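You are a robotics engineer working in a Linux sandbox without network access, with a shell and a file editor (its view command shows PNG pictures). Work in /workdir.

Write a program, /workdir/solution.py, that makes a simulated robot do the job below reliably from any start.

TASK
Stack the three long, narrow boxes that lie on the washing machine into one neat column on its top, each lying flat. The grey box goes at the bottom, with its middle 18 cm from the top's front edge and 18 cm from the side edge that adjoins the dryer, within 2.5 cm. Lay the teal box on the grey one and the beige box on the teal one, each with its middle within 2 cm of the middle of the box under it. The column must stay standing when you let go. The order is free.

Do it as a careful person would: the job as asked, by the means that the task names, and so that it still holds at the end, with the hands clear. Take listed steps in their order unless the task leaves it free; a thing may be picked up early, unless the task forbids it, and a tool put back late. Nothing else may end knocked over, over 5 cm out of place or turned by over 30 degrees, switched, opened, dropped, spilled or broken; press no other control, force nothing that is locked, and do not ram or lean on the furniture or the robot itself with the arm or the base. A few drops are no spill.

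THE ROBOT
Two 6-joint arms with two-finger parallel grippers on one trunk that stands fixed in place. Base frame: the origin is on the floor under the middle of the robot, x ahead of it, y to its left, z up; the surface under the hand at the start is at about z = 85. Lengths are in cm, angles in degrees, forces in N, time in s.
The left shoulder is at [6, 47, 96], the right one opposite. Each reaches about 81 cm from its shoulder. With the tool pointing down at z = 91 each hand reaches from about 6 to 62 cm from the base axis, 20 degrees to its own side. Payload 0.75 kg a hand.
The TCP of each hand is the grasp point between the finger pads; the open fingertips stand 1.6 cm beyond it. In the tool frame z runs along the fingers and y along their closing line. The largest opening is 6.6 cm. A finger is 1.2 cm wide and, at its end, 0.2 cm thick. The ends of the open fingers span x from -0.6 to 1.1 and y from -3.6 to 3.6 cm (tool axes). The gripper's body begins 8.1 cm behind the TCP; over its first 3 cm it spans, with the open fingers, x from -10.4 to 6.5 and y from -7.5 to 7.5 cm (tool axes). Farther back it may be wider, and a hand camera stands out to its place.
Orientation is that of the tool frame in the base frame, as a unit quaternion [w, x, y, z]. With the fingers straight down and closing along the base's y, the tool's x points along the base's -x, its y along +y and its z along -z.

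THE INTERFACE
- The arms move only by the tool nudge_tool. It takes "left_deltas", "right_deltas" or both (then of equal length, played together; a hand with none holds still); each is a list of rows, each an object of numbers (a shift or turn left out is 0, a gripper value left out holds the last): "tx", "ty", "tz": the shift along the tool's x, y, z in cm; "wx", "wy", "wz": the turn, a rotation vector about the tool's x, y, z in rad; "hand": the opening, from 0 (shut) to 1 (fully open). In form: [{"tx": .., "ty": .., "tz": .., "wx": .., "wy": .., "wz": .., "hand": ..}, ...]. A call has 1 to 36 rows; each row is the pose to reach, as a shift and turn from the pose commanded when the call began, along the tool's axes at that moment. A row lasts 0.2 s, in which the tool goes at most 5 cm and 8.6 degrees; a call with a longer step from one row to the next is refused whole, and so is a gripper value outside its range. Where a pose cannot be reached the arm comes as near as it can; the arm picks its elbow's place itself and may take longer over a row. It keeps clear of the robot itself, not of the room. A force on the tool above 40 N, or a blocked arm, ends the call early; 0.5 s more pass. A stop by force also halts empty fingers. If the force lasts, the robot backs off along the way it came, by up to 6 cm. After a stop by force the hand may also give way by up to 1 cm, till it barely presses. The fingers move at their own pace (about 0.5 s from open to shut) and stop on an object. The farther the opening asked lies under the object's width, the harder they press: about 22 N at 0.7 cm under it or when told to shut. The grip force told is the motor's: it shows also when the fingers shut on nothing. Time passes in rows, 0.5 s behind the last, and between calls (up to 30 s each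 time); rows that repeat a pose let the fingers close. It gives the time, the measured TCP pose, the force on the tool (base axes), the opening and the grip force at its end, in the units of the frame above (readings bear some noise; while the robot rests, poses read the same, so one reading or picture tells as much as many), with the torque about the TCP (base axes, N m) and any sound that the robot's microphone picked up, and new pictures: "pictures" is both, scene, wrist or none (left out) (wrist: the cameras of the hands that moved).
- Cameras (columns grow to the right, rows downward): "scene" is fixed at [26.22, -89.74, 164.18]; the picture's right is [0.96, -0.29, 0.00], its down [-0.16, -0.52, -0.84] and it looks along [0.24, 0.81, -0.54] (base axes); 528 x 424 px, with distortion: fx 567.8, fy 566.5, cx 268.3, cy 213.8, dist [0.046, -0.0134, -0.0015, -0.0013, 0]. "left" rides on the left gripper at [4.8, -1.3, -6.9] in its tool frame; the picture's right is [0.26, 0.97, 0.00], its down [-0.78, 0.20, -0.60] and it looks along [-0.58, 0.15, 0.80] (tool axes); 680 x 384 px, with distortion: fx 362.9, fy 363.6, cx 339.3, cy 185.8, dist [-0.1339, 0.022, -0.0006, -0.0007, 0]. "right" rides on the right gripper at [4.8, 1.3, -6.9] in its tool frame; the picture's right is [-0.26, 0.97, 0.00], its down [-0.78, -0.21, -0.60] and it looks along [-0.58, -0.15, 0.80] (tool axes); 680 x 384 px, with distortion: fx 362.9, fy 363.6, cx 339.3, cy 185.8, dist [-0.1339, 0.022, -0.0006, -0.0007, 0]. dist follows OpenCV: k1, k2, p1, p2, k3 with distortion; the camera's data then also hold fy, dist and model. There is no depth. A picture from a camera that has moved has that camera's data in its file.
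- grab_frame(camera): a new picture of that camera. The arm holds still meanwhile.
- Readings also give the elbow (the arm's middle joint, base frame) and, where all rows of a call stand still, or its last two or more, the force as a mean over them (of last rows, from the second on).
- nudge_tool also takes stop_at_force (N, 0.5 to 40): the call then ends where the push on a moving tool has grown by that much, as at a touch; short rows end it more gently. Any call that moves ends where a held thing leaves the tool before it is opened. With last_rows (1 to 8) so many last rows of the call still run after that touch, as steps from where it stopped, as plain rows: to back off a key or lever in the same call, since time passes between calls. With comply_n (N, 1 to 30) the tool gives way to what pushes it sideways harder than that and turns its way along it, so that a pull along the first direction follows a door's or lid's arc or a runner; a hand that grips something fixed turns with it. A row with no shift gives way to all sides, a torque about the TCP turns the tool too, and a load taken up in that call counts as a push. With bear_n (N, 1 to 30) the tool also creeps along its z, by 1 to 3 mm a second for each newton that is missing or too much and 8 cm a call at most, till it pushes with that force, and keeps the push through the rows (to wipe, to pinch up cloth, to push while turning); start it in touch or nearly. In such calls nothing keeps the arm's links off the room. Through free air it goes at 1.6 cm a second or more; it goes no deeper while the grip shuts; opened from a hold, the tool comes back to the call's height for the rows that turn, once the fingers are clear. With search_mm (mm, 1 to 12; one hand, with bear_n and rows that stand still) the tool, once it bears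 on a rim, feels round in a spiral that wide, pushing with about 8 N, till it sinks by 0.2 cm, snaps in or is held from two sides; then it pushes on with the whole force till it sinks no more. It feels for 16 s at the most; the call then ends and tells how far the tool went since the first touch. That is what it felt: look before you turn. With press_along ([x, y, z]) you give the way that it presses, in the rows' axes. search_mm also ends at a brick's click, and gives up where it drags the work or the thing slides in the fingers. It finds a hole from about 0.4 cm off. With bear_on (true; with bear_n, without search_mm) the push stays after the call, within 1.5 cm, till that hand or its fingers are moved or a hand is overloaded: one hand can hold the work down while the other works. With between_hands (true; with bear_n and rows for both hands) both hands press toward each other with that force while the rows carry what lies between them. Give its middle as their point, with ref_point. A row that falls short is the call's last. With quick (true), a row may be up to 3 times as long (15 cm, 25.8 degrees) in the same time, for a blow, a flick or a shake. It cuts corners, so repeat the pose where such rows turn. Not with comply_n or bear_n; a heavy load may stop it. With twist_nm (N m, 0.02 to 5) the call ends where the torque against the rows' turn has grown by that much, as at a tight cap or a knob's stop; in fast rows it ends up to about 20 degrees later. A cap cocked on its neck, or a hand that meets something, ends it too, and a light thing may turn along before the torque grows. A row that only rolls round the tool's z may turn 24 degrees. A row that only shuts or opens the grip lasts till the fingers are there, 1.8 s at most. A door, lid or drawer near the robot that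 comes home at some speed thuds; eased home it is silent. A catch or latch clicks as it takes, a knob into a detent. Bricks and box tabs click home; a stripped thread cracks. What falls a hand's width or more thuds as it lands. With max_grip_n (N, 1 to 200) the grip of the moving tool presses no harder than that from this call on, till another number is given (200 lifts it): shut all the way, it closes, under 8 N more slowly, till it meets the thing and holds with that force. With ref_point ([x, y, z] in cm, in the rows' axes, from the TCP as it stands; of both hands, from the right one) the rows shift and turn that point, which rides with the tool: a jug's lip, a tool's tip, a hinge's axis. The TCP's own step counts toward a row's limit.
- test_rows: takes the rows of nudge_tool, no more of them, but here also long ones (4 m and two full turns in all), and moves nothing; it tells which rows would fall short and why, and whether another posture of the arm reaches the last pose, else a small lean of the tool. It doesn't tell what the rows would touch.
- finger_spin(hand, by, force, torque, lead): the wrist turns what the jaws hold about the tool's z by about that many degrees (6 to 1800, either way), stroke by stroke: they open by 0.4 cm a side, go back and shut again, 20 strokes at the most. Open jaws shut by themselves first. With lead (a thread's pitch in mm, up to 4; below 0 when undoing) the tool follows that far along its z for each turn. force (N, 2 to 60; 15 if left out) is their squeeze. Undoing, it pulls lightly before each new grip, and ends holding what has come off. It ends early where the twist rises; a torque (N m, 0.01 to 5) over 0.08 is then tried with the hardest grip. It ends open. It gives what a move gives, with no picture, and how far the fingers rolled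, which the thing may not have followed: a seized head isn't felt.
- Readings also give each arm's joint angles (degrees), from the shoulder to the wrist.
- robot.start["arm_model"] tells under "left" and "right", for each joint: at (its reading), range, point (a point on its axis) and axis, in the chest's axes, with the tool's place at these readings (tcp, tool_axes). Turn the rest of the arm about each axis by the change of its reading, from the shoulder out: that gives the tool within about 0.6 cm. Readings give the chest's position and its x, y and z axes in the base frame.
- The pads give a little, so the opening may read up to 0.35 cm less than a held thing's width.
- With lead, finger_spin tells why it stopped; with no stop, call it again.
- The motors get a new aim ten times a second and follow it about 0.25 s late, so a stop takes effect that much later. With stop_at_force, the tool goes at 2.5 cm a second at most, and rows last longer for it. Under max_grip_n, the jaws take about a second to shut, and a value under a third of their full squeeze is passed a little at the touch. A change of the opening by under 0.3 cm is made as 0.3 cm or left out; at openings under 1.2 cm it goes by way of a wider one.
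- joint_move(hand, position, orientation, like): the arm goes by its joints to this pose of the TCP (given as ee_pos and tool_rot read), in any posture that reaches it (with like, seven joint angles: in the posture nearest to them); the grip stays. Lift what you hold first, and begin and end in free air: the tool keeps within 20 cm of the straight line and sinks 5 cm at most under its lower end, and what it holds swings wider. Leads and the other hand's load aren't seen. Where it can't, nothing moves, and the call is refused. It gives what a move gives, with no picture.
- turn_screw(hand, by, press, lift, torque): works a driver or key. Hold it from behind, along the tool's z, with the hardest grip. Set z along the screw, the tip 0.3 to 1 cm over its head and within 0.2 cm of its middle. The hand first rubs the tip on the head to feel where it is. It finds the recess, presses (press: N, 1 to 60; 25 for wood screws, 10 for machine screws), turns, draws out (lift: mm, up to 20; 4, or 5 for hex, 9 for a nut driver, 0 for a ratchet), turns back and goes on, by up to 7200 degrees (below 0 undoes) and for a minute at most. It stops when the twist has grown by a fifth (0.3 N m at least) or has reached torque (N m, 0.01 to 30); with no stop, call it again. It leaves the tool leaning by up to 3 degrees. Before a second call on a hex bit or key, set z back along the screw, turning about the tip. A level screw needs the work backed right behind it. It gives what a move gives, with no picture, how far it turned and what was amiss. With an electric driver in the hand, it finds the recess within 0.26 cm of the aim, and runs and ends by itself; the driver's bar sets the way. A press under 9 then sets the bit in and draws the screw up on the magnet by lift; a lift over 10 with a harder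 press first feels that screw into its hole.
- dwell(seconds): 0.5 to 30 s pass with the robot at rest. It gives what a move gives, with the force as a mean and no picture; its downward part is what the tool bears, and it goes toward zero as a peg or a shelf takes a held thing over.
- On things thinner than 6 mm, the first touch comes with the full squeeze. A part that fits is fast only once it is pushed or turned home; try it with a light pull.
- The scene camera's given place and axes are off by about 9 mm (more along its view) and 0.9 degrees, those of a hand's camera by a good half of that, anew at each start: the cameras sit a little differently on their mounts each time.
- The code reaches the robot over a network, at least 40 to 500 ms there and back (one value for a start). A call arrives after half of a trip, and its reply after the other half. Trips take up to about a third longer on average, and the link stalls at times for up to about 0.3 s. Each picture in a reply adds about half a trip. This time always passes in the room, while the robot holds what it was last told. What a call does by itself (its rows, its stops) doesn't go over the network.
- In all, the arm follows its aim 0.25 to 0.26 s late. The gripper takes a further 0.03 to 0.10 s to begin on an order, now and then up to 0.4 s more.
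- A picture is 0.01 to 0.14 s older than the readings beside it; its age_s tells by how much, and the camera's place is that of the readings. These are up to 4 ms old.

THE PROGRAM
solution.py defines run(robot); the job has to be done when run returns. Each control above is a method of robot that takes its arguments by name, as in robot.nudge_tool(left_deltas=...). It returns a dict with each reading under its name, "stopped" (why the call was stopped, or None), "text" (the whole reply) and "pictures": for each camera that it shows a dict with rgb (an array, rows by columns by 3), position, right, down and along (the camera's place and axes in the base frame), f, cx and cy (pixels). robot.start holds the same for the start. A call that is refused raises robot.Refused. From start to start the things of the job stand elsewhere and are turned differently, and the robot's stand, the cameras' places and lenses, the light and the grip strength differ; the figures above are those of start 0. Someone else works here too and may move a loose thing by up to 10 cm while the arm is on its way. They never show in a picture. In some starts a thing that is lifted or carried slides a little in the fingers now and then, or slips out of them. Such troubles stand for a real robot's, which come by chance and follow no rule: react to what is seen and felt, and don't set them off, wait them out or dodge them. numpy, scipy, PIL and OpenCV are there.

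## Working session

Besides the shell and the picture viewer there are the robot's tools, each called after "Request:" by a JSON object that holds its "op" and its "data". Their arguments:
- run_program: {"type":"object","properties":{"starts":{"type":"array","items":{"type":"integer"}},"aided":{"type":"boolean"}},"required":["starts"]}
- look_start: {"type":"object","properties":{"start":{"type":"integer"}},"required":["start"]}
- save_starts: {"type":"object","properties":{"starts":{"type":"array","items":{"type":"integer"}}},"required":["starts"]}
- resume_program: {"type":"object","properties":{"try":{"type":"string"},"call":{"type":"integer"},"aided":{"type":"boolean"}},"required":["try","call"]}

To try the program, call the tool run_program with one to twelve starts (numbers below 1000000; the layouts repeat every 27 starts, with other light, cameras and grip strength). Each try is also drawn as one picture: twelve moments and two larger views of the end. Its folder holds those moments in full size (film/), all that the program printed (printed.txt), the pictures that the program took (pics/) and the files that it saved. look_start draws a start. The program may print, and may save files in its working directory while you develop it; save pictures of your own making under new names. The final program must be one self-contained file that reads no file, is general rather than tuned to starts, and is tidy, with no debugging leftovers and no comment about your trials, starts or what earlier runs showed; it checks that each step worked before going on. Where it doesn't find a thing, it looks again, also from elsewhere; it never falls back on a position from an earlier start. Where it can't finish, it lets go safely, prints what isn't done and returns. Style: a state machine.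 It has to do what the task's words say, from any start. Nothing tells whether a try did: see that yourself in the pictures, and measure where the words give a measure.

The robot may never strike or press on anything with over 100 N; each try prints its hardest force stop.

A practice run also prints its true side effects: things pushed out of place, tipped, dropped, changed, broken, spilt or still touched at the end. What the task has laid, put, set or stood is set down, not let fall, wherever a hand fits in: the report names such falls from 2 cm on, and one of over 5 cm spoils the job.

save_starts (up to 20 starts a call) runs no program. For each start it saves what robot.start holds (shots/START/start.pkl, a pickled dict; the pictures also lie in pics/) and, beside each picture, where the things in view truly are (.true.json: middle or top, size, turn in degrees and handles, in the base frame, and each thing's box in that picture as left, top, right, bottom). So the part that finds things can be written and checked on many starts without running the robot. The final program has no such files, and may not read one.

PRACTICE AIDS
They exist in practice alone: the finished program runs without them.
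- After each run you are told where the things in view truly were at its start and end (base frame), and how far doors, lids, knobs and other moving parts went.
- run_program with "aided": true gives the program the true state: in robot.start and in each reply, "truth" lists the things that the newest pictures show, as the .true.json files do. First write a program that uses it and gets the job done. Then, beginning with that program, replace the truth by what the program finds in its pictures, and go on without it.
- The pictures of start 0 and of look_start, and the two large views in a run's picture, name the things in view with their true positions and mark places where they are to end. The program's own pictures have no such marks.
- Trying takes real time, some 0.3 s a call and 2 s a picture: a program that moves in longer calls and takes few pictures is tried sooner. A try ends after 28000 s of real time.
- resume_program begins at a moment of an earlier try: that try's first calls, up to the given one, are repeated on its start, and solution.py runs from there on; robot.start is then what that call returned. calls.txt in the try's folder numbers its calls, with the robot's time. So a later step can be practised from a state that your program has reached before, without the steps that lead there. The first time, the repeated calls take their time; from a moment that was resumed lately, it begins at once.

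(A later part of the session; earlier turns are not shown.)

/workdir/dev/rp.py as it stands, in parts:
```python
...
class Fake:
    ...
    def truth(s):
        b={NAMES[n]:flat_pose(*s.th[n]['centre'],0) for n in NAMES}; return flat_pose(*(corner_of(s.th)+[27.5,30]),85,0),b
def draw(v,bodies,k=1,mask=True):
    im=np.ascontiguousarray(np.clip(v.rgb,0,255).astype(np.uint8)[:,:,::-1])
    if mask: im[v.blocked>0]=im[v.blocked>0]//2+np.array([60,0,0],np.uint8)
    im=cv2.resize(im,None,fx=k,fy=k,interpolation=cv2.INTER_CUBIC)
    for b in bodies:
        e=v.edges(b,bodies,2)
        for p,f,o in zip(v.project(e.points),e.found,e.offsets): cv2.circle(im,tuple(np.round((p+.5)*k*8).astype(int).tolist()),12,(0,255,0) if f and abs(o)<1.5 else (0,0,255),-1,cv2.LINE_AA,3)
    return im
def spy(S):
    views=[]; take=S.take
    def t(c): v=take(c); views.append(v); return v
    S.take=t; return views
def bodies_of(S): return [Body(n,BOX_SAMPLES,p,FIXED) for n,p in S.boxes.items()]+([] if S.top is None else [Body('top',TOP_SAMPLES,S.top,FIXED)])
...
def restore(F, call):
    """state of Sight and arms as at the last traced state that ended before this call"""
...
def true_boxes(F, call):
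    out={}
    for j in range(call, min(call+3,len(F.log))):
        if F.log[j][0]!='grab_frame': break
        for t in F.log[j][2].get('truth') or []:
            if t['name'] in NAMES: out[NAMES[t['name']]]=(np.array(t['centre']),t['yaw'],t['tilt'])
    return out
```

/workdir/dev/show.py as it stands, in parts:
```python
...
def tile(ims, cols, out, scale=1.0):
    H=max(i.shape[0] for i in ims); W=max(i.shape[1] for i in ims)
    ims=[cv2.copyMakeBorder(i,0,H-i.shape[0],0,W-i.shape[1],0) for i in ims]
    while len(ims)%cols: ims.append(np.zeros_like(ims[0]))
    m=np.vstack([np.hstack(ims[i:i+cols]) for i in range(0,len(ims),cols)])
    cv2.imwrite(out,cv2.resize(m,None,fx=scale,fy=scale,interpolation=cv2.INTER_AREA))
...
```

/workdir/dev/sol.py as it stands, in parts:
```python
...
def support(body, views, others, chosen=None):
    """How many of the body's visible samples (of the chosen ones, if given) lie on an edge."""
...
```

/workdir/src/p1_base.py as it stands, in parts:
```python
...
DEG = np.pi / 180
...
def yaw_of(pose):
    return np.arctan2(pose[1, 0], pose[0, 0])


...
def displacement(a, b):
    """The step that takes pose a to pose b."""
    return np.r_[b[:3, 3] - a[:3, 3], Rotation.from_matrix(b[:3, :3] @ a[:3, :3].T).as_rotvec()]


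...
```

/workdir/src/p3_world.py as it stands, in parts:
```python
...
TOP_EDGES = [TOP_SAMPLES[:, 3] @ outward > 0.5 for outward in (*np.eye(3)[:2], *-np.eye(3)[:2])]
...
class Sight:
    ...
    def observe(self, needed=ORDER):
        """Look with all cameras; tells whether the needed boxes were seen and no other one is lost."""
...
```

```bash
cd /workdir && cat src/p5_act.py dev/tail.py
```

```text
# --------------------------------------------------------------------------- arms

HAND_SPHERES = np.array([[0, 0, -14, 5.0], [0, 4.5, -9, 4.5], [0, -4.5, -9, 4.5], [-5, 0, -11, 3.0],
                         [-8.5, 0, -10.5, 4.0], [5.5, 0, -7.5, 2.5], [0, 4.5, -4, 2.8], [0, -4.5, -4, 2.8],
                         [0, 3.3, 0, 1.9], [0, -3.3, 0, 1.9]])
ROW_KEYS = ("tx", "ty", "tz", "wx", "wy", "wz")
MAX_ROWS = 36


class Arm:
    """One arm: its readings, its commanded pose and what the pictures tell of its errors."""

    def __init__(self, robot, hand):
        self.robot, self.hand = robot, hand
        self.shoulder = np.add(robot.start["chest position"], robot.start["arm_model"][hand]["point"][1])
        self.note(robot.start)
        self.command = self.read
        self.mount = self.given_mount = np.linalg.inv(self.read) @ camera_pose(robot.start["pictures"][hand])
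        self.mount_support = 0.55
        self.shift, self.twist = np.zeros(3), np.eye(3)
        self.doubt = spread(0.6, 2.2 * DEG)

    def note(self, reply):
        w, x, y, z = reply[f"{self.hand}_tool_rot"]
        self.read = frame(Rotation.from_quat([x, y, z, w]).as_matrix(), reply[f"{self.hand}_ee_pos"])
        self.elbow = np.array(reply[f"{self.hand}_elbow"])
        self.opening = reply[f"{self.hand}_opening"]

    @property
    def tool(self):
        """Where the tool really is."""
        return frame(self.read[:3, :3] @ self.twist, self.read[:3, 3] + self.shift)

    def as_read(self, tool):
        """What the readings will be when the tool really is at this pose."""
        return frame(tool[:3, :3] @ self.twist.T, tool[:3, 3] - self.shift)

    @property
    def true_shoulder(self):
        """The point around which the arm's real reach lies, with the hand slanted for work."""
        return self.shoulder + wrist_of(LIFTING[0]) - wrist_of(self.as_read(LIFTING[0]))

    @property
    def trail(self):
        """How far the hand stays above its command."""
        return self.read[2, 3] - self.command[2, 3]

    @property
    def holds_box(self):
        return abs(self.opening - 2 * BOX_HALF[1]) < 0.7

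    @property
    def is_open(self):
        return self.opening > FULL_OPENING - 0.4

    def find_mount(self, view):
        """Find the camera's place on the hand from the fingers in its picture, unless it is well known."""
        fingers = Body("fingers", finger_samples(self.opening), np.eye(4), FIXED)
        view.pose = self.mount
        for _ in range(3):
            if self.mount_support > 0.9:
                break
            view.expect(view.pose, spread(0.45, 0.2 * DEG))
            align(view, [view], [fingers], [], (16, 12, 10, 8, 6, 4, 3, 2), 400)
            refine([view], [view], [fingers], [])
            share = support(fingers, [view], []).found / len(fingers.samples)
            if share > self.mount_support:
                self.mount, self.mount_support = view.pose, share

    def place_view(self, view):
        """Tell a new view of this hand where its camera should be and what the fingers hide."""
        self.read = view.pose @ np.linalg.inv(self.given_mount)
        self.find_mount(view)
        view.expect(self.tool @ self.mount, self.doubt)
        view.block_fingers(self.tool, self.opening)

    def learn(self, camera):
        """Take the error of the readings from the true pose of the hand's camera."""
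        tool = camera @ np.linalg.inv(self.mount)
        self.shift, self.twist = tool[:3, 3] - self.read[:3, 3], self.read[:3, :3].T @ tool[:3, :3]
        self.doubt = spread(0.4, DEG)

    def spheres(self):
        """Rows of (x, y, z, radius) that cover the arm."""
        links = np.r_[np.linspace(self.shoulder, self.elbow, 8), np.linspace(self.elbow, wrist_of(self.read), 8)]
        return np.r_[np.c_[links, np.full(len(links), 5.5)],
                     np.c_[transform(self.tool, HAND_SPHERES[:, :3]), HAND_SPHERES[:, 3]]]

    def follow(self, poses, rest=2, **grip):
        """Go through the poses and come to rest; tells whether the arm did so unhindered."""
        poses = poses + poses[-1:] * rest
        for first in range(0, len(poses), MAX_ROWS):
            part = poses[first:first + MAX_ROWS]
            steps = [displacement(np.eye(4), np.linalg.inv(self.command) @ pose) for pose in part]
            rows = [dict(zip(ROW_KEYS, step.tolist()), **grip) for step in steps]
            try:
                reply = self.robot.nudge_tool(**{f"{self.hand}_deltas": rows}, max_grip_n=GRIP_FORCE)
            except self.robot.Refused as refusal:
                print(f"The {self.hand} arm refused a move: {refusal}")
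                return False
            self.note(reply)
            if reply["stopped"] or any("out of reach" in key for key in reply):
                self.command = self.read
                return False
            self.command = part[-1]
        return True

    def travel(self, end, height):
        """Go up to the height, across and down to the pose; tells whether the hand got there."""
        return any(self.follow(route(self.shoulder, self.command, end, height)) for _ in range(2))

    def steer(self, goal, height):
        """Bring the readings to so far over the goal, allowing for how they now differ from the command."""
        lacking = displacement(self.read, raised(self.shoulder, goal, height))
        end = within_reach(self.shoulder, displaced(self.command, lacking))
        self.follow(through([self.command, end], 1.2), rest=1)

    def rise(self, height, rest=1):
        end = within_reach(self.shoulder, shifted(self.command, height * UP))
        self.follow(through([self.command, end], 0.6), rest)

    def grip(self):
        self.follow([self.command], rest=5, hand=0.0)

    def let_go(self):
        self.follow([self.command], rest=3, hand=1.0)


# --------------------------------------------------------------------------- the job

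def viewpoint(x, y, z, pitch, yaw):
    return frame(turn(yaw * DEG * UP) @ turn([0.0, -pitch * DEG, 0.0]) @ FINGERS_DOWN, (x, y, z))


VIEWPOINTS = ({"left": viewpoint(16, 21, 120, 22, -36), "right": viewpoint(14, -25, 118, 8, 50)},
              {"left": viewpoint(26, 36, 120, 8, -40), "right": viewpoint(22, -10, 120, 14, 20)},
              {"left": viewpoint(24, 14, 118, 4, -10), "right": viewpoint(28, -36, 118, 4, 62)})
MAX_MOVES = 24
MAX_CARRIES = 5         # within one move


class State(Enum):
    SURVEY = auto()
    PLAN = auto()
    APPROACH = auto()
    GRASP = auto()
    CARRY = auto()
    AIM = auto()
    LOWER = auto()
    RELEASE = auto()
    GIVE_UP = auto()
    END = auto()


class Job:
    """The state machine: each state does its step, checks it and names the next state."""

    def __init__(self, robot):
        self.arms = {hand: Arm(robot, hand) for hand in ("left", "right")}
        self.sight = Sight(robot, self.arms)
        self.steps = {State.SURVEY: self.survey, State.PLAN: self.plan, State.APPROACH: self.approach,
                      State.GRASP: self.grasp, State.CARRY: self.carry, State.AIM: self.aim,
                      State.LOWER: self.lower, State.RELEASE: self.release, State.GIVE_UP: self.give_up}
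        self.built = self.moves = self.carries = 0
        self.placings = dict.fromkeys(ORDER, 0)
        self.move = self.arm = None
        self.hold = None        # the held box's pose in the frame of the tool's readings
        self.goal = None        # the readings at which that box lies on its target

    def run(self):
        state = State.SURVEY
        while state is not State.END:
            state = self.steps[state]()

    # ---- helpers

    def safe_height(self):
        """The height of the TCP at which an empty hand clears every box."""
        highest = max((pose[2, 3] for pose in self.sight.boxes.values()), default=level_z(len(ORDER)))
        return highest + BOX_HALF[2] + 9.0

    def park(self, poses, busy=None):
        """Bring the hands, but for a busy one, to their poses; tells whether they got there."""
        return all([arm.travel(poses[hand], self.safe_height()) for hand, arm in self.arms.items()
                    if arm is not busy and np.linalg.norm(displacement(arm.command, poses[hand])) > 1.0])

    def place_for(self, level):
        return shifted(self.sight.boxes[ORDER[level - 1]], BOX_HEIGHT * UP) if level else self.sight.goal

    def count_built(self):
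        """How many boxes are in place.  One that is easy to move again must be well within its tolerance."""
        for level, name in enumerate(ORDER):
            pose, place = self.sight.boxes[name], self.place_for(level)
            settled = self.placings[name] >= 3 or self.sight.is_covered(name)
            if (not is_flat(pose) or level_of(pose) != level
                    or offset_between(pose, place) > TOLERANCE[level] - (0.3 if settled else 0.9)
                    or level and skew_between(pose, place) > (8 if settled else 4) * DEG):
                return level
        return len(ORDER)

    def planner(self):
        shoulders = {hand: arm.true_shoulder for hand, arm in self.arms.items()}
        return Planner(shoulders, self.sight.top, self.sight.goal, dict(self.sight.boxes), self.built)

    def goal_for_hold(self):
        """The readings that put the held box on its target, as level as the arm's reach allows."""
        planned = self.arm.as_read(self.move.target @ self.move.grasp)
        for share in (1.0, 0.5, 0.0):
            rotation = between(planned, self.move.target @ np.linalg.inv(self.hold), share)[:3, :3]
            goal = frame(rotation, self.move.target[:3, 3] - rotation @ self.hold[:3, 3])
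            if spare_reach(self.arm.shoulder, goal) >= 0:
                break
        return goal

    # ---- states

    def survey(self):
        """Draw the hands back and look at everything, from further viewpoints if need be."""
        for poses in VIEWPOINTS * 2:
            if self.park(poses) and self.sight.observe():
                return State.PLAN
        print("The machine's top or one of the boxes is not to be seen.")
        return State.GIVE_UP

    def plan(self):
        self.built = self.count_built()
        if self.built == len(ORDER):
            print("The column stands:", ", ".join(
                f"{name} {offset_between(self.sight.boxes[name], self.place_for(level)):.1f} cm off"
                for level, name in enumerate(ORDER)))
            return State.END
        self.moves += 1
        if self.moves > MAX_MOVES:
            print("Too many moves have not led to the column.")
            return State.GIVE_UP
        self.move = self.planner().next_move()
        if self.move is None:
            print("No arm can bring the next box.")
            return State.GIVE_UP
        self.arm, self.carries = self.arms[self.move.hand], 0
        return State.APPROACH

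    def approach(self):
        """Hover over the box and look again: it, or another one, may have been moved meanwhile."""
        arm, move, planned = self.arm, self.move, dict(self.sight.boxes)
        hover = raised(arm.shoulder, arm.as_read(move.source @ move.grasp), finger_depth(move.grasp) + 3.0)
        if not (self.park(VIEWPOINTS[0], arm) and arm.travel(hover, self.safe_height() + 2.0)
                and self.sight.observe([move.name])):
            return State.SURVEY
        if not all(is_near(pose, self.sight.boxes[name], 1.0, 4 * DEG) for name, pose in planned.items()):
            print("A box is no longer where it was.")
            return State.SURVEY
        return State.GRASP

    def grasp(self):
        """Lower the fingers around the box in steps, stopping if they meet something, and shut them."""
        arm, move, pose = self.arm, self.move, self.sight.boxes[self.move.name]
        goal, depth = arm.as_read(pose @ move.grasp), finger_depth(move.grasp)
        for height in (depth + 1.2, depth + 0.1, depth - 1.3, 0.0, 0.0, 0.0):
            if arm.trail > DRAG + 0.7 or arm.read[2, 3] < goal[2, 3] + 0.4:
                break
            arm.steer(goal, height)
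        along, across, height = to_local(pose, arm.tool[:3, 3]) - move.grasp[:3, 3]
        if abs(along) > 1.2 or abs(across) > 0.9 or height > 0.8:
            print(f"The fingers did not get around the {move.name} box.")
            return State.SURVEY
        arm.grip()
        if not arm.holds_box:
            print(f"The {move.name} box is not in the grip.")
            return State.RELEASE
        self.hold = np.linalg.inv(arm.read) @ arm.tool @ np.linalg.inv(move.grasp)
        return State.CARRY

    def carry(self):
        """Lift the box to just over its target, or draw it there along the top."""
        arm, move = self.arm, self.move
        self.goal = self.goal_for_hold()
        self.carries += 1
        if move.lifted:
            end = raised(arm.shoulder, self.goal, CLEARANCE)
            path = carry_route(arm.shoulder, arm.command, end, self.hold, without(self.sight.boxes, move.name))
        else:
            path = route(arm.shoulder, arm.command, shifted(self.goal, 0.5 * UP), self.goal[2, 3] + DRAG_LIFT)
        arrived = arm.follow(path)
        if not arm.holds_box:
            print(f"The {move.name} box has slipped out of the fingers.")
            return State.RELEASE
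        if arrived:
            return State.AIM if move.lifted else State.LOWER
        if self.carries < MAX_CARRIES:
            return State.CARRY
        print(f"The {move.name} box does not get to its target; it is set down where it is.")
        self.goal = shifted(arm.read, -1.0 * UP)
        return State.LOWER

    def aim(self):
        """See how the box sits in the fingers now, and whether the other boxes have stayed."""
        arm, move, carried_for = self.arm, self.move, self.goal
        held, moved = self.sight.watch_held(move.name, arm.read @ self.hold, move.hand)
        self.hold = np.linalg.inv(arm.read) @ held
        if moved:
            print(f"A box is no longer where it was; the {move.name} one is set aside.")
            self.move = self.planner().cut_short(move)
        self.goal = self.goal_for_hold()
        if is_near(self.goal, carried_for, 1.6, 6 * DEG) or self.carries >= MAX_CARRIES and not moved:
            return State.LOWER
        return State.CARRY

    def lower(self):
        """Ease the box down till what lies under it takes its weight."""
        arm, move = self.arm, self.move
        for height in (1.4, 0.3) if move.lifted else ():
            arm.steer(self.goal, height)
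        free = min(arm.trail, DRAG)
        for _ in range(30):
            if not arm.holds_box or arm.trail > free + 0.6 or arm.tool[2, 3] < TOP_Z + 2.0:
                break
            arm.rise(-0.7)
            if arm.read[2, 3] > self.goal[2, 3] + 0.4:
                free = min(arm.trail, DRAG)
        arm.rise(np.clip(arm.trail - free, 0.0, 1.5), rest=0)
        self.placings[move.name] += move.final
        pose = arm.read @ self.hold
        self.sight.boxes[move.name] = laid_flat(pose, level_of(pose))
        return State.RELEASE

    def release(self):
        for _ in range(3):
            self.arm.let_go()
            if self.arm.is_open:
                return State.SURVEY
        print(f"The {self.arm.hand} hand does not open.")
        return State.GIVE_UP

    def give_up(self):
        self.park(VIEWPOINTS[0], self.arm if self.arm and self.arm.holds_box else None)
        print("Not done. Not known to be in place:", ", ".join(ORDER[self.built:]))
        return State.END


def run(robot):
    Job(robot).run()


# ---- development only
import pickle, time, traceback
_N = {'foil box': 'grey', 'cling wrap box': 'teal', 'baking paper box': 'beige'}
class _Rec:
    def __init__(s, robot):
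        s.r = robot; s.start = robot.start; s.Refused = robot.Refused; s.log = []; s.truth = {}; s.keep('start', {}, robot.start)
    def keep(s, name, kw, rep):
        for t in rep.get('truth') or []: s.truth[_N.get(t['name'], t['name'])] = t
        slim = {k: v for k, v in rep.items() if k != 'pictures'}
        slim['pictures'] = {c: {k: v for k, v in p.items() if k != 'rgb'} for c, p in rep.get('pictures', {}).items()}
        s.log.append((name, kw, slim))
        if rep.get('stopped') or any('reach' in k for k in rep): print('   !!', len(s.log) - 1, rep.get('stopped'), [k for k in rep if 'reach' in k])
    def __getattr__(s, name):
        def call(**kw):
            rep = getattr(s.r, name)(**kw); s.keep(name, kw, rep); return rep
        return call
def run(robot):
    rec = _Rec(robot); job = Job(rec); trace = []; out = open('trace.txt', 'w')
    def wrap(state, step):
        def f():
            t = time.process_time(); nxt = step(); txt = ''
            if state in (State.SURVEY, State.APPROACH):
                for n, p in job.sight.boxes.items():
                    txt += ' %s(%.1f,%.1f,L%d,%.0f)' % (n[0], *p[:2, 3], level_of(p), yaw_of(p) / DEG)
                    if n in rec.truth: txt += 'e[%.1f,%.1f]' % tuple(p[:2, 3] - rec.truth[n]['centre'][:2])
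            if state is State.PLAN and nxt is State.APPROACH:
                m = job.move; txt = '%s %s %s-> (%.1f,%.1f,L%d,%.0f) p%.0f o%.1f e%.1f' % (m.hand, m.name, '' if m.lifted else 'drag', *m.target[:2, 3], level_of(m.target), yaw_of(m.target) / DEG, np.degrees(np.arcsin(m.grasp[0, 2])), -m.grasp[0, 3], m.ease)
                print(len(rec.log) - 1, txt)
            if state is State.AIM:
                p = job.arm.read @ job.hold; d = displacement(job.move.grasp, np.linalg.inv(p) @ job.arm.tool); txt = 'held %s rot %s slid %s %s' % (p[:3, 3].round(1), (displacement(np.eye(4), p)[3:] / DEG).round(1), d[:3].round(1), (d[3:] / DEG).round(1))
                if job.move.name in rec.truth: t_ = rec.truth[job.move.name]; txt += ' true %s y%s t%s' % (t_['centre'], t_['yaw'], t_['tilt'])
            print(len(rec.log) - 1, state.name, '->', nxt.name, '%.1fs' % (time.process_time() - t), txt, file=out, flush=True)
            trace.append(dict(call=len(rec.log) - 1, state=state.name, boxes=dict(job.sight.boxes), top=job.sight.top, scene=job.sight.scene_camera, whites=dict(job.sight.whites), hold=job.hold, goal=job.goal, place=job.sight.goal, move=job.move and tuple(job.move), truth=dict(rec.truth),
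                              arms={h: {k: v for k, v in vars(a).items() if k != 'robot'} for h, a in job.arms.items()}))
            return nxt
        return f
    job.steps = {k: wrap(k, v) for k, v in job.steps.items()}
    try: job.run()
    finally: pickle.dump((rec.log, trace), open('log.pkl', 'wb'))
```

```bash
cd /workdir/dev && ls && cat rp.py all.py aim.py ob.py ob1.py; cat t2.py t3.py; ls ../runs ../runs/010* | head -60
```

```text
aim.py
all.py
cams.pkl
dr.py
e1.py
e2.py
e3.py
explib.py
fing.pkl
fing.py
fit0.py
geo.py
jl.py
lg.py
mt.py
ob.py
ob1.py
rp.py
sh.py
show.py
sol.py
st.py
t1.py
t2.py
t3.py
t4.py
t5.py
t6.py
t7.py
t8.py
tail.py
import sys,time,pickle,glob,os,re
from sol import *
from geo import NAMES, corner_of, load_start
from show import tile
def load(run):
    log,trace=pickle.load(open(f'{run}/log.pkl','rb'))
    num=dict(zip([i for i,l in enumerate(log) if l[2]['pictures']],sorted({int(os.path.basename(p)[:3]) for p in glob.glob(f'{run}/pics/*.png')})))
    def rep(i):
        r=dict(log[i][2]); r['pictures']={c:{**p,'rgb':cv2.imread(f'{run}/pics/{num[i]:03d}_{c}.png')[:,:,::-1]} for c,p in r['pictures'].items()}; return r
    return log,trace,rep
class Fake:
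    def __init__(s,run):
        s.run=run; s.log,s.trace,s.rep=load(run); s.start=s.rep(0); s.no=int(re.search(r'start(\d+)',run).group(1)); s.th=load_start(s.no%27)[1]
        s.arms={h:Arm(s,h) for h in ['left','right']}; s.sight=Sight(s,s.arms)
        s.looks=[i for i,(n,kw,r) in enumerate(s.log) if n=='grab_frame' and kw['camera']=='scene']
    def seek(s,i):
        s.i=i
        for h,a in s.arms.items():
            j=max(k for k in range(i) if s.log[k][0]=='start' or h+'_deltas' in s.log[k][1]); a.note(s.log[j][2])
    def grab_frame(s,camera):
        for j in range(s.i,len(s.log)):
            if s.log[j][0]=='grab_frame' and s.log[j][1]['camera']==camera: return s.rep(j)
    def truth(s):
        b={NAMES[n]:flat_pose(*s.th[n]['centre'],0) for n in NAMES}; return flat_pose(*(corner_of(s.th)+[27.5,30]),85,0),b
def draw(v,bodies,k=1,mask=True):
    im=np.ascontiguousarray(np.clip(v.rgb,0,255).astype(np.uint8)[:,:,::-1])
    if mask: im[v.blocked>0]=im[v.blocked>0]//2+np.array([60,0,0],np.uint8)
    im=cv2.resize(im,None,fx=k,fy=k,interpolation=cv2.INTER_CUBIC)
    for b in bodies:
        e=v.edges(b,bodies,2)
        for p,f,o in zip(v.project(e.points),e.found,e.offsets): cv2.circle(im,tuple(np.round((p+.5)*k*8).astype(int).tolist()),12,(0,255,0) if f and abs(o)<1.5 else (0,0,255),-1,cv2.LINE_AA,3)
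    return im
def spy(S):
    views=[]; take=S.take
    def t(c): v=take(c); views.append(v); return v
    S.take=t; return views
def bodies_of(S): return [Body(n,BOX_SAMPLES,p,FIXED) for n,p in S.boxes.items()]+([] if S.top is None else [Body('top',TOP_SAMPLES,S.top,FIXED)])
import copy, sol
def restore(F, call):
    """state of Sight and arms as at the last traced state that ended before this call"""
    prev=[t for t in F.trace if t['call']<call]
    if prev:
        t=prev[-1]; S=F.sight; S.boxes=dict(t['boxes']); S.top=t['top']; S.scene_camera=t['scene']; S.whites=dict(t['whites'])
        for h,a in F.arms.items():
            vars(a).update(t['arms'][h])
            if t['arms'][h].get('mount_found'): a.mount_support=1.0
    F.seek(call)
def true_boxes(F, call):
    out={}
    for j in range(call, min(call+3,len(F.log))):
        if F.log[j][0]!='grab_frame': break
        for t in F.log[j][2].get('truth') or []:
            if t['name'] in NAMES: out[NAMES[t['name']]]=(np.array(t['centre']),t['yaw'],t['tilt'])
    return out
from rp import *
from multiprocessing import Pool
def one(run):
    F=Fake(run); out=[]; st={t['call']:t for t in F.trace}
    for call in F.looks:
        t=min((t for t in F.trace if t['call']>=call),key=lambda t:t['call'])
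        if t['state'] not in('SURVEY','APPROACH'): continue
        restore(F,call); t0=time.process_time()
        ok=F.sight.observe(ORDER if t['state']=='SURVEY' else [t['move'][1]]); tb=true_boxes(F,call)
        e={n:np.r_[p[:3,3]-tb[n][0],(yaw_of(p)/DEG-tb[n][1]+90)%180-90] for n,p in F.sight.boxes.items() if n in tb}
        out.append((call,t['state'][0],ok,e,time.process_time()-t0))
    E=np.array([v for o in out for v in o[3].values()]); m=np.median(E,axis=0) if len(E) else np.zeros(4)
    bad=[(c,s,ok,{n:(v-m).round(1).tolist() for n,v in e.items() if (np.abs(v-m)>[.6,.5,.5,2]).any()}) for c,s,ok,e,_ in out]
    return f"{os.path.basename(run)} n{len(out)} med {m.round(1)} t{np.mean([o[4] for o in out]):.1f} {[b for b in bad if not b[2] or b[3]]}"
if __name__=='__main__':
    runs=[r for a in sys.argv[1:] for r in sorted(glob.glob(f'../runs/{a}*'))]
    with Pool(2) as P:
        for r in P.imap(one,runs): print(r,flush=True)
from rp import *
from multiprocessing import Pool
def one(run):
    F=Fake(run); out=[]; fp=tp=n=0; E=[]
    sv=[t for t in F.trace if t['state']=='SURVEY'][0]; off=np.mean([sv['boxes'][k][:3,3]-sv['truth'][k]['centre'] for k in ORDER],axis=0) if sv['truth'] else 0
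    for k,t in enumerate(F.trace):
        if t['state']!='AIM' or not t['move'][5]: continue
        call=F.trace[k-1]['call']+1; m=Move(*t['move']); arm=F.arms[m.hand]
        restore(F,call); exp=arm.read@F.trace[k-1]['hold']
        held,moved=F.sight.watch_held(m.name,exp,m.hand); n+=1; fp+=moved
        tb=true_boxes(F,call)
        if m.name in tb: E.append(held[:3,3]-off-tb[m.name][0])
        if held is exp: out.append('unseen%d'%call)
        if level_of(m.target)>0:
            for d in ([6,0,0],[0,-5,0]):
                restore(F,call); sup=ORDER[level_of(m.target)-1]
                if sup!='grey': continue
                F.sight.boxes[sup]=shifted(F.sight.boxes[sup],np.array(d)); out.append(int(F.sight.watch_held(m.name,exp,m.hand)[1]))
    return f"{os.path.basename(run)} n{n} fp{fp} {out} maxerr {np.abs(E).max(axis=0).round(1) if E else ''}"
if __name__=='__main__':
    runs=[r for a in sys.argv[1:] for r in sorted(glob.glob(f'../runs/{a}*'))]
    with Pool(2) as P:
        for r in P.imap(one,runs): print(r,flush=True)
from rp import *
ims=[]
for arg in sys.argv[1:]:
    run,call=arg.split(':'); call=int(call)
    F=Fake('../runs/'+run); restore(F,call); views=spy(F.sight)
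    old=sol.is_seen
    def seen(body,vs,others):
        r=old(body,vs,others); print('  ',body.name,len(vs),body.pose[:3,3].round(1),round(yaw_of(body.pose)/DEG),tuple(support(body,vs,others)),tuple(support(body,vs,others,BOX_ENDS)),r); return r
    sol.is_seen=seen
    print(arg,F.sight.observe(),true_boxes(F,call)); sol.is_seen=old
    ims+=[draw(v,bodies_of(F.sight)) for v in views]
tile(ims,3,'../z.png',0.9)
from rp import *
ims=[]
for arg in sys.argv[1:]:
    run,call=arg.split(':'); call=int(call)
    F=Fake('../runs/'+run); (restore(F,call) if F.trace and isinstance(F.trace[0],dict) and 'call' in F.trace[0] else F.seek(F.looks[call])); views=spy(F.sight); last=[]
    old=sol.refine
    def ref(m,v,b,o,*a):
        old(m,v,b,o,*a)
        if len(v)==3 and len(b)>1: last[:]=b
    sol.refine=ref
    print(arg,F.sight.observe(),[(b.name,b.pose[:3,3].round(1).tolist(),tuple(support(b,views,last))) for b in last],[tuple(support(b,views,last,e)) for b in last if b.name=='top' for e in TOP_EDGES]); sol.refine=old
    ims+=[draw(v,last) for v in views]
tile(ims,3,'../z.png',0.9)
import sys,time
exec(open('../src/p1_base.py').read()); exec(open('../src/p4_plan.py').read())
from geo import NAMES, corner_of, load_start
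SH={'left':np.array([6,47,96.]),'right':np.array([6,-47,96.])}
def layout(s):
    d,th=load_start(s); c=corner_of(th)
    return flat_pose(*(c+[27.5,30]),85,0),{NAMES[n]:flat_pose(*th[n]['centre'],th[n]['yaw']*DEG) for n in NAMES}
def sim(top,boxes,rng=None):
    boxes=dict(boxes); built=0; out=[]
    while built<3 and len(out)<10:
        P=Planner(SH,top,boxes,built); m=P.next_move()
        if m is None: out.append('STUCK'); return False,out
        pitch=np.degrees(np.arcsin(m.grasp[0,2]))
        final=m.name==ORDER[built] and np.allclose(m.target,P.column[built])
        out.append(f"{m.hand[0]}:{m.name[0]}{'' if m.lifted else '~'}{'' if final else '>(%.0f,%.0f)'%tuple(m.target[:2,3])}{'y%.0f'%(yaw_of(m.target)/DEG) if not final or built==0 else ''}[p{pitch:.0f} o{-m.grasp[0,3]:.0f} e{m.ease:.1f}]")
        boxes[m.name]=m.target if rng is None else displaced(m.target,rng.normal(size=6)*flat_spread(0.4,1*DEG)); built+=final
    return built==3,out
if __name__=='__main__':
    for s in range(27):
        top,boxes=layout(s); t=time.time(); ok,out=sim(top,boxes)
        print(s,ok,goal_on(top)[:2,3].round(0),[tuple(int(round(v)) for v in boxes[n][:2,3]) for n in ORDER],'%.1fs'%(time.time()-t),'\n    ',' '.join(out))
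from t2 import *
rng=np.random.default_rng(int(sys.argv[1]) if len(sys.argv)>1 else 0); bad=0; n=0; L=[]
for s in [11,26,1]:
    top,boxes=layout(s); print(s,sim(top,boxes))
for rep in range(8):
  for s in range(27):
    top,boxes=layout(s)
    while True:
        name=ORDER[rng.integers(3)]; a=rng.uniform(0,7); r=rng.uniform(3,10)
        p=displaced(boxes[name],np.r_[r*np.cos(a),r*np.sin(a),0,0,0,rng.normal()*10*DEG*(rep%2)])
        inside=(np.abs(to_local(top,transform(p,BOX_RIM)))[:,:2]<TOP_HALF[:2]+1).all()
        if inside and all(gap_between(p,boxes[o])>1 for o in ORDER if o!=name): break
    boxes[name]=p; ok,out=sim(top,boxes,rng); n+=1; L.append(len(out))
    if not ok or len(out)>6: bad+=not ok; print(s,ok,goal_on(top)[:2,3].round(0),[(*[int(round(v)) for v in boxes[n][:2,3]],int(yaw_of(boxes[n])/DEG)) for n in ORDER],'\n    ',' '.join(out))
print(bad,n,np.bincount(L))
../runs:
003_start11
004_start0
005_start0
006_start0
007_start1
007_start15
007_start16
007_start17
007_start19
007_start2
007_start32
007_start4
007_start5
007_start6
007_start8
007_start9
008_start0
008_start1
009_start1
009_start2
009_start3
009_start4
010_start10
010_start11
010_start12
010_start5
010_start6
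010_start7
010_start8
010_start9

../runs/010_start10:
calls.txt
film
film.png
log.pkl
pics
printed.txt
solution.py
trace.txt

../runs/010_start11:
calls.txt
film
film.png
log.pkl
pics
printed.txt
solution.py
trace.txt

../runs/010_start12:
calls.txt
film
film.png
log.pkl
pics
printed.txt
solution.py
```

```bash
cd /workdir && diff src_v1/p3_world.py src/p3_world.py | head -250
```

```text
5a6,8
> IN_HAND = np.array([1.5, 0.7, 0.7, 2 * DEG, 5 * DEG, 2.5 * DEG])
> LEANING = np.array([1.5, 1.2, 1.0, 8 * DEG, 4 * DEG, 3 * DEG])
> TILTS = np.array([[0, 12, 0], [0, -12, 0], [30, 0, 0], [-30, 0, 0]]) * DEG
19a23,26
> def best_of(bodies, views, others):
>     return max(filter(None, bodies), key=lambda body: evidence(body, views, others), default=None)
> 
> 
29c36
<     return max(bodies, key=lambda body: evidence(body, views, others), default=None)
---
>     return best_of(bodies, views, others)
44c51
<     top = max(tops, key=lambda top: evidence(top, views, boxes))
---
>     top = best_of(tops, views, boxes)
48a56,65
> def grey_place(top, views):
>     """The first box's place, by the side beyond which another white top lies; None if that is unclear."""
>     strip = np.array([[[x, TOP_HALF[1] + y, 0.0] for x in range(-22, 23, 2)] for y in range(5, 12)])
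>     left, right = (likeness_at("top", views, transform(top, strip * [1, side, 1])).mean() for side in (1, -1))
>     if abs(left - right) < 0.15:
>         return None
>     side = np.sign(left - right)
>     return top @ frame(origin=(FROM_FRONT - TOP_HALF[0], side * (TOP_HALF[1] - FROM_SIDE), BOX_HALF[2]))
> 
> 
55c72
<         self.scene_camera = self.top = None
---
>         self.scene_camera = self.top = self.goal = None
63,66c80
<             arm = self.arms[camera]
<             arm.find_mount(view)
<             view.expect(arm.tool @ arm.mount, arm.doubt)
<             view.block_fingers(arm.tool, arm.opening)
---
>             self.arms[camera].place_view(view)
73a88,90
>     def is_covered(self, name):
>         return any(rests_on(other, self.boxes[name]) for other in without(self.boxes, name))
> 
75,77c92,94
<         """Look for a box wherever it could lie: on the top, on another box or under one."""
<         places = search_box(name, views, 0, ground_for_boxes(views, self.top), 5)
<         sigma = flat_spread(1.2, 3 * DEG)
---
>         """Look for a box wherever it could lie: on the top, on or under another box, or against one."""
>         ground = ground_for_boxes(views, self.top)
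>         places, sigma = search_box(name, views, 0, ground, 5), flat_spread(1.2, 3 * DEG)
85,86c102,111
<                 places.append(shifted(other.pose, -BOX_HEIGHT * UP))
<         return fit_box(name, places, sigma, views, others)
---
>                 places.append(laid_flat(other.pose, level - 1))
>         flat = fit_box(name, places, sigma, views, others)
>         if len(views) == 1 or flat and confirms(support(flat, views, others), 0.75, 0):
>             return flat
>         places = search_box(name, views, 0.4, ground, 2) + search_box(name, views, 1.0, ground, 1)
>         tilted = fit_box(name, [place @ frame(turn(tilt)) for place in places for tilt in TILTS], LEANING, views, others)
>         if tilted and not is_flat(normalised(tilted.pose)):
>             if not flat or evidence(tilted, views, others) > evidence(flat, views, others) + 25:
>                 return tilted
>         return flat
90,92c115,116
<         bodies = {name: Body(name, BOX_SAMPLES, pose, FIXED) for name, pose in self.boxes.items()}
<         guesses = {name: [body.pose for body in (*bodies.values(), *newer) if body.name == name] for name in ORDER}
<         bodies.update({body.name: body for body in newer})
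---
>         older = [Body(name, BOX_SAMPLES, pose, FIXED) for name, pose in self.boxes.items()]
>         bodies = {body.name: body for body in (*older, *newer)}
97,98c121,124
<             body = fit_box(name, guesses[name], flat_spread(0.8, 2 * DEG), views, others)
<             body = body or (None if covered else self.search(name, views, others))
---
>             guesses = [body.pose for body in (*older, *newer) if body.name == name]
>             body = fit_box(name, guesses, flat_spread(0.8, 2 * DEG), views, others)
>             if not covered and not (body and confirms(support(body, views, others), 0.65, 0)):
>                 body = best_of([body, self.search(name, views, others)], views, others)
100,101c126,128
<                 body.prior = upright(body.pose, 0 if self.top is None else None)
<                 body.sigma = flat_spread(3.0, 5 * DEG)
---
>                 body.prior = laid_flat(body.pose, 0) if self.top is None else normalised(body.pose)
>                 body.sigma = flat_spread(3.0, 5 * DEG) if is_flat(body.prior) else LEANING
>                 body.pose = body.pose if self.top is None else body.prior
129c156,157
<             if not all(confirms(support(top[0], views, boxes, edge), 0.4, 12) for edge in TOP_EDGES):
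---
>             self.goal = grey_place(top[0].pose, views)
>             if self.goal is None or not all(confirms(support(top[0], views, boxes, edge), 0.4, 12) for edge in TOP_EDGES):
135c163
<         self.boxes.update({box.name: upright(box.pose) for box in seen})
---
>         self.boxes.update({box.name: normalised(box.pose) for box in seen})
138,142c166,167
<     def is_covered(self, name):
<         return any(rests_on(other, self.boxes[name]) for other in without(self.boxes, name))
< 
<     def find_held(self, name, expected, hand):
<         """The pose of a box in a hand, as the other two cameras show it; None if they don't."""
---
>     def watch_held(self, name, expected, hand):
>         """The pose of a box in a hand as the other two cameras show it, and whether another box has moved."""
144,146c169,180
<         others = [Body(other, BOX_SAMPLES, pose, FIXED) for other, pose in self.boxes.items() if other != name]
<         body = fit_box(name, [expected], np.array([1.5, 0.7, 0.7, 2 * DEG, 5 * DEG, 2.5 * DEG]), views, others)
<         return body and body.pose
---
>         bodies = {other: Body(other, BOX_SAMPLES, pose, FIXED) for other, pose in self.boxes.items() if other != name}
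>         held = fit_box(name, [expected], IN_HAND, views, list(bodies.values()))
>         held = held or Body(name, BOX_SAMPLES, expected, FIXED)
>         moved = False
>         for other, believed in bodies.items():
>             rest = without(bodies, other) + [held]
>             if self.is_covered(other) or fit_box(other, [believed.pose], flat_spread(0.4, DEG), views, rest):
>                 continue
>             body = self.search(other, views, rest)
>             if body and confirms(support(body, views, rest), 0.6, 45) and offset_between(body.pose, believed.pose) > 2.0:
>                 self.boxes[other], moved = normalised(body.pose), True
>         return held.pose, moved
```

```bash
cd /workdir/dev && export OMP_NUM_THREADS=1 && time python3 aim.py 009 010; python3 ob1.py 010_start5:68 010_start5:106 010_start5:7
```

```text
009_start1 n3 fp0 [0, 0] maxerr [0.2 1.2 0.5]
009_start2 n4 fp1 [1, 1] maxerr [0.2 0.8 1.5]
009_start3 n3 fp0 [1, 1] maxerr [1.1 0.5 0.9]
009_start4 n5 fp0 [1, 1] maxerr [0.2 1.2 0.6]
010_start10 n4 fp0 [0, 0] maxerr [0.2 0.4 1.1]
010_start11 n5 fp0 [0, 0] maxerr [0.3 1.2 0.8]
010_start12 n4 fp0 [1, 1] maxerr [0.2 1.1 0.5]
010_start5 n4 fp1 [0, 0] maxerr [1.  0.3 1.4]
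010_start6 n4 fp0 [0, 0] maxerr [0.6 0.5 0.8]
010_start7 n5 fp0 [1, 1] maxerr [0.1 1.  0.8]
010_start8 n3 fp0 [1, 1] maxerr [0.1 0.3 0.6]
010_start9 n5 fp0 [1, 1, 'unseen104'] maxerr [0.2 0.6 1. ]
010_start5:68 True [('beige', [67.0, 20.3, 87.5], (125, 163)), ('teal', [51.9, 8.1, 91.7], (83, 179)), ('grey', [51.7, 6.6, 87.5], (97, 114)), ('top', [61.3, 18.4, 85.0], (370, 388))] [(89, 94), (102, 102), (79, 92), (100, 100)]
010_start5:106 False [('beige', [56.1, 11.2, 87.5], (63, 178)), ('grey', [51.3, 6.1, 87.5], (68, 224)), ('top', [61.3, 18.4, 85.0], (355, 393))] [(75, 102), (101, 101), (78, 89), (101, 101)]
010_start5:7 True [('beige', [66.9, 20.3, 87.5], (103, 113)), ('teal', [55.4, -6.1, 87.5], (115, 146)), ('grey', [57.9, 30.6, 87.5], (142, 160)), ('top', [61.3, 18.4, 85.0], (216, 247))] [(64, 68), (67, 67), (30, 56), (55, 56)]
real	0m48.706s
user	1m31.524s
sys	0m0.532s
```

View /workdir/z.png

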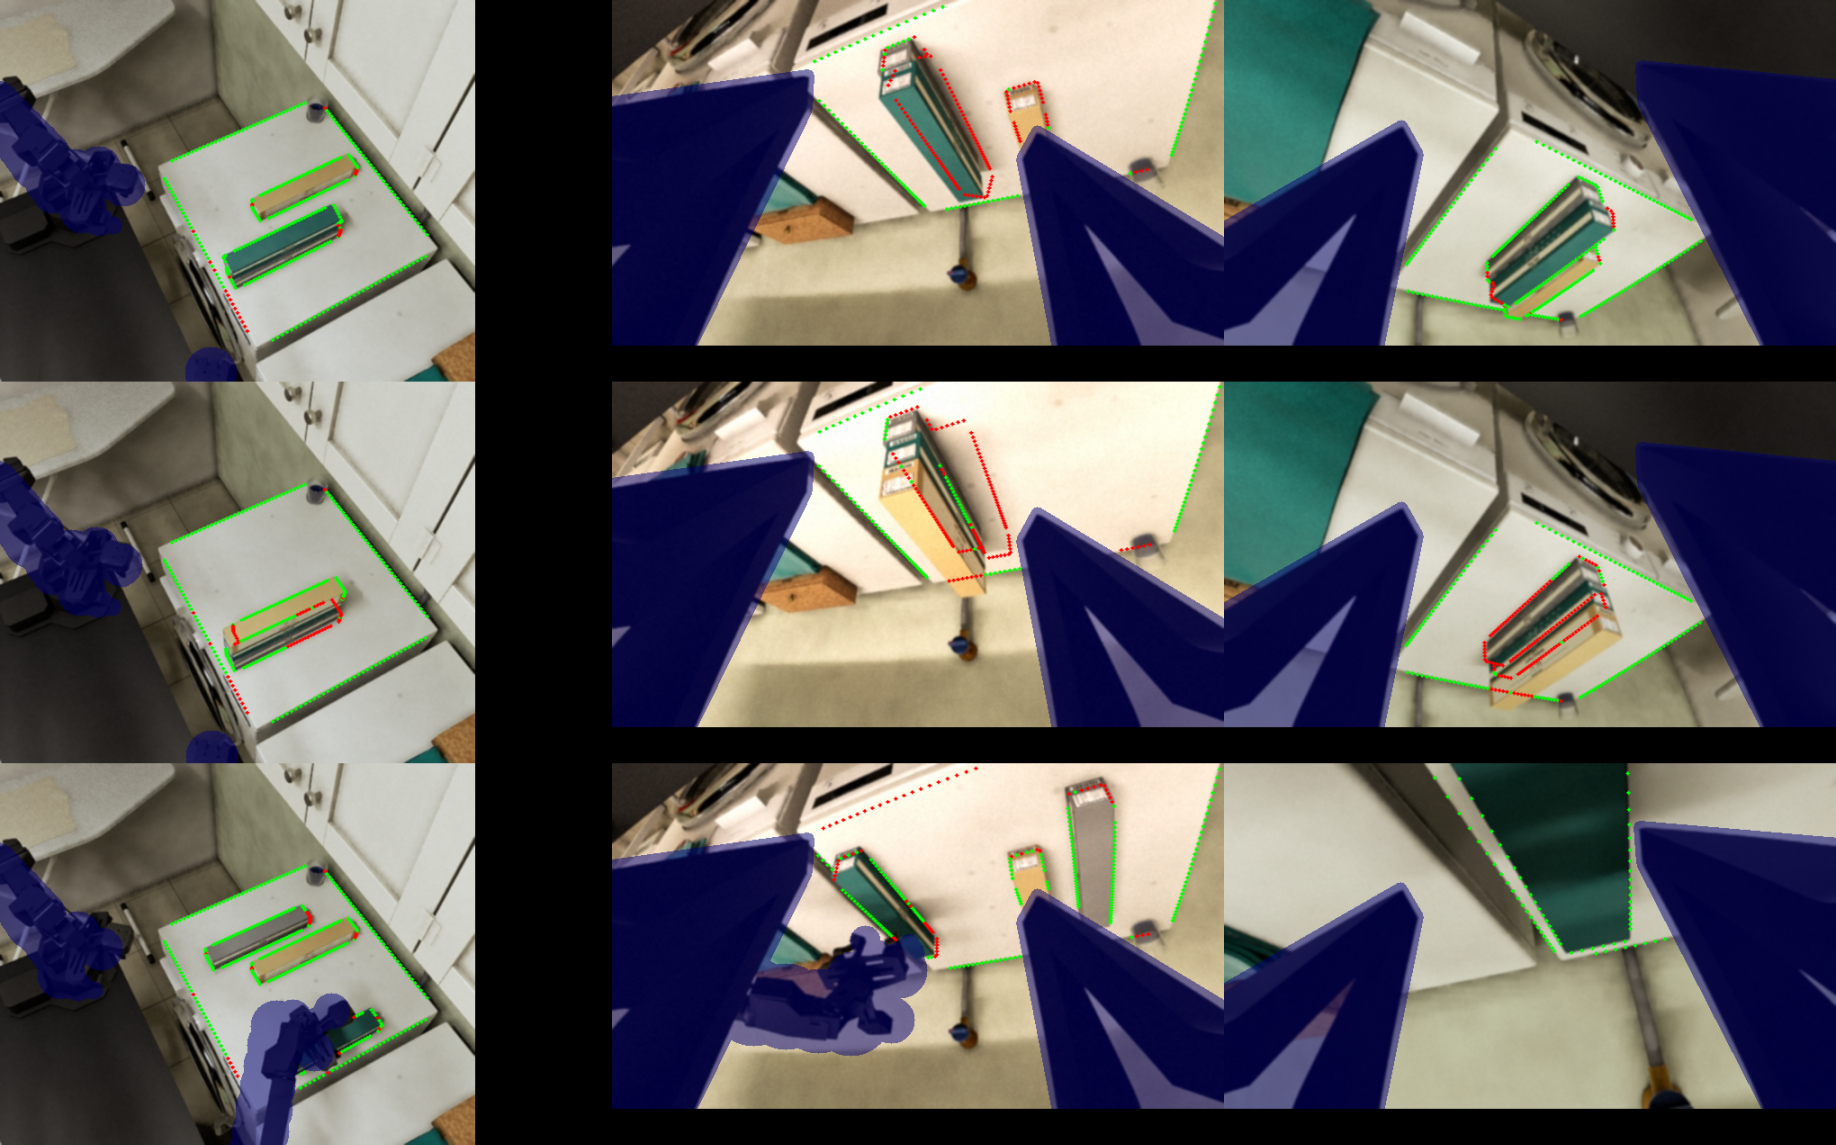

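```bash
cd /workdir/dev && export OMP_NUM_THREADS=1 && cat > f1.py <<'EOF'
from rp import *
run,k=sys.argv[1],float(sys.argv[2]) if len(sys.argv)>2 else 1.6
F=Fake('../runs/'+run); call=F.looks[0]; restore(F,call); views=spy(F.sight)
print(F.sight.observe()); S=F.sight
top,b=F.truth(); print('top',S.top[:3,3].round(2),yaw_of(S.top)/DEG,'true',top[:3,3].round(2))
tb=true_boxes(F,call)
for n,p in S.boxes.items(): print(n,(p[:3,3]-tb[n][0]).round(2),round(yaw_of(p)/DEG-tb[n][1],1))
B=bodies_of(S)
for v in views: print(v.name,displacement(v.prior,v.pose)[:3].round(2),(displacement(v.prior,v.pose)[3:]/DEG).round(2),[tuple(support(x,[v],B)) for x in B],[tuple(support(B[-1],[v],B,e)) for e in TOP_EDGES])
tile([draw(v,B,k) for v in views],2,'../z.png',1.0)
EOF
python3 f1.py 010_start5 1.4; cat show.py geo.py
```

```text
True
top [61.41 18.67 85.  ] -1.1511978565490437 true [59.5 20.  85. ]
beige [ 2.3  -1.28  0.  ] -1.3
teal [ 1.7  -1.17  0.  ] -1.0
grey [ 2.51 -1.03  0.  ] -1.2
scene [1.33 0.52 0.34] [ 0.52  0.56 -0.4 ] [(79, 86), (77, 86), (75, 86), (139, 152)] [(39, 40), (36, 36), (28, 40), (36, 36)]
left [-0.9   0.34  0.33] [ 1.47 -1.12 -4.37] [(10, 21), (62, 86), (62, 69), (39, 82)] [(0, 18), (33, 33), (0, 24), (6, 7)]
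right [ 0.6  -0.48  0.72] [ 2.56  3.67 -0.75] [(76, 86), (72, 86), (64, 65), (133, 135)] [(32, 33), (36, 36), (33, 34), (32, 32)]
import pickle, sys, numpy as np, cv2
def tile(ims, cols, out, scale=1.0):
    H=max(i.shape[0] for i in ims); W=max(i.shape[1] for i in ims)
    ims=[cv2.copyMakeBorder(i,0,H-i.shape[0],0,W-i.shape[1],0) for i in ims]
    while len(ims)%cols: ims.append(np.zeros_like(ims[0]))
    m=np.vstack([np.hstack(ims[i:i+cols]) for i in range(0,len(ims),cols)])
    cv2.imwrite(out,cv2.resize(m,None,fx=scale,fy=scale,interpolation=cv2.INTER_AREA))
if __name__=='__main__':
    log=pickle.load(open(sys.argv[1]+'/log.pkl','rb')); ims=[]
    for k in sys.argv[2:]:
        i=int(k[:-1]); c={'l':'left','r':'right','s':'scene'}[k[-1]]
        im=log[i][1]['pictures'][c]['rgb'][:,:,::-1].copy(); cv2.putText(im,k+' '+log[i][0],(5,20),0,0.7,(0,0,255),2); ims.append(im)
    tile(ims,3,'z.png',0.85)
import pickle, json, numpy as np, cv2
from scipy.spatial.transform import Rotation as Rot
NAMES={'foil box':'grey','cling wrap box':'teal','baking paper box':'beige'}
def load_start(s):
    d=pickle.load(open(f'/workdir/shots/{s}/start.pkl','rb')); th={}
    for s2 in [x for x in range(s%27,200,27)]:
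        for c in ['scene','left','right']:
            try:
                for t in json.load(open(f'/workdir/shots/{s2}/pics/000_{c}.true.json'))['things']: th[t['name']]=t
            except FileNotFoundError: pass
    return d,th
def corner_of(th):
    if 'washing machine top' in th:
        t=th['washing machine top']['top']; return np.array([t[0]-27.5,t[1]-30])
    t=th['tumble dryer water tank']['centre']; return np.array([t[0]-31.8+27,t[1]+29.2-15])
def proj(pic,X,R=None,p=None):
    if R is None: R=np.array([pic['right'],pic['down'],pic['along']]); p=np.array(pic['position'])
    c=(X-p)@R.T; z=c[...,2]; x=c[...,0]/np.maximum(z,1e-3); y=c[...,1]/np.maximum(z,1e-3)
    k1,k2,p1,p2,k3=pic['dist']; r2=np.minimum(x*x+y*y,3); d=1+k1*r2+k2*r2*r2
    return np.stack([pic['f']*(x*d+2*p1*x*y+p2*(r2+2*x*x))+pic['cx'],pic['fy']*(y*d+p1*(r2+2*y*y)+2*p2*x*y)+pic['cy']],-1),z
def wire(im,pic,A,B,col,k=1,R=None,p=None):
    X=A+(B-A)*np.linspace(0,1,60)[:,None]; uv,z=proj(pic,X,R,p); ok=(z>1)&(np.abs(uv).max(1)<1500)
    if ok.sum()>1: cv2.polylines(im,[np.round(((uv[ok]+.5)*k-.5)*16).astype(np.int32)],False,col,1,cv2.LINE_AA,4)
def wirebox(im,pic,c,Rb,half,col,k=1,R=None,p=None):
    for ax in range(3):
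        for a in (-1,1):
            for b in (-1,1):
                v=np.zeros(3); v[(ax+1)%3]=a; v[(ax+2)%3]=b; e=np.eye(3)[ax]
                wire(im,pic,c+Rb@((v-e)*half),c+Rb@((v+e)*half),col,k,R,p)
def overlay(pic,th,k=1,R=None,p=None):
    im=cv2.resize(pic['rgb'][:,:,::-1].copy(),None,fx=k,fy=k,interpolation=cv2.INTER_CUBIC)
    for n in NAMES:
        if n in th: wirebox(im,pic,np.array(th[n]['centre']),Rot.from_euler('z',th[n]['yaw'],degrees=True).as_matrix(),np.array([15.5,2.5,2.5]),(0,0,255),k,R,p)
    c=corner_of(th); wirebox(im,pic,np.r_[c+[27.5,30],85],np.eye(3),np.array([27.5,30,0]),(255,0,0),k,R,p)
    return im
```

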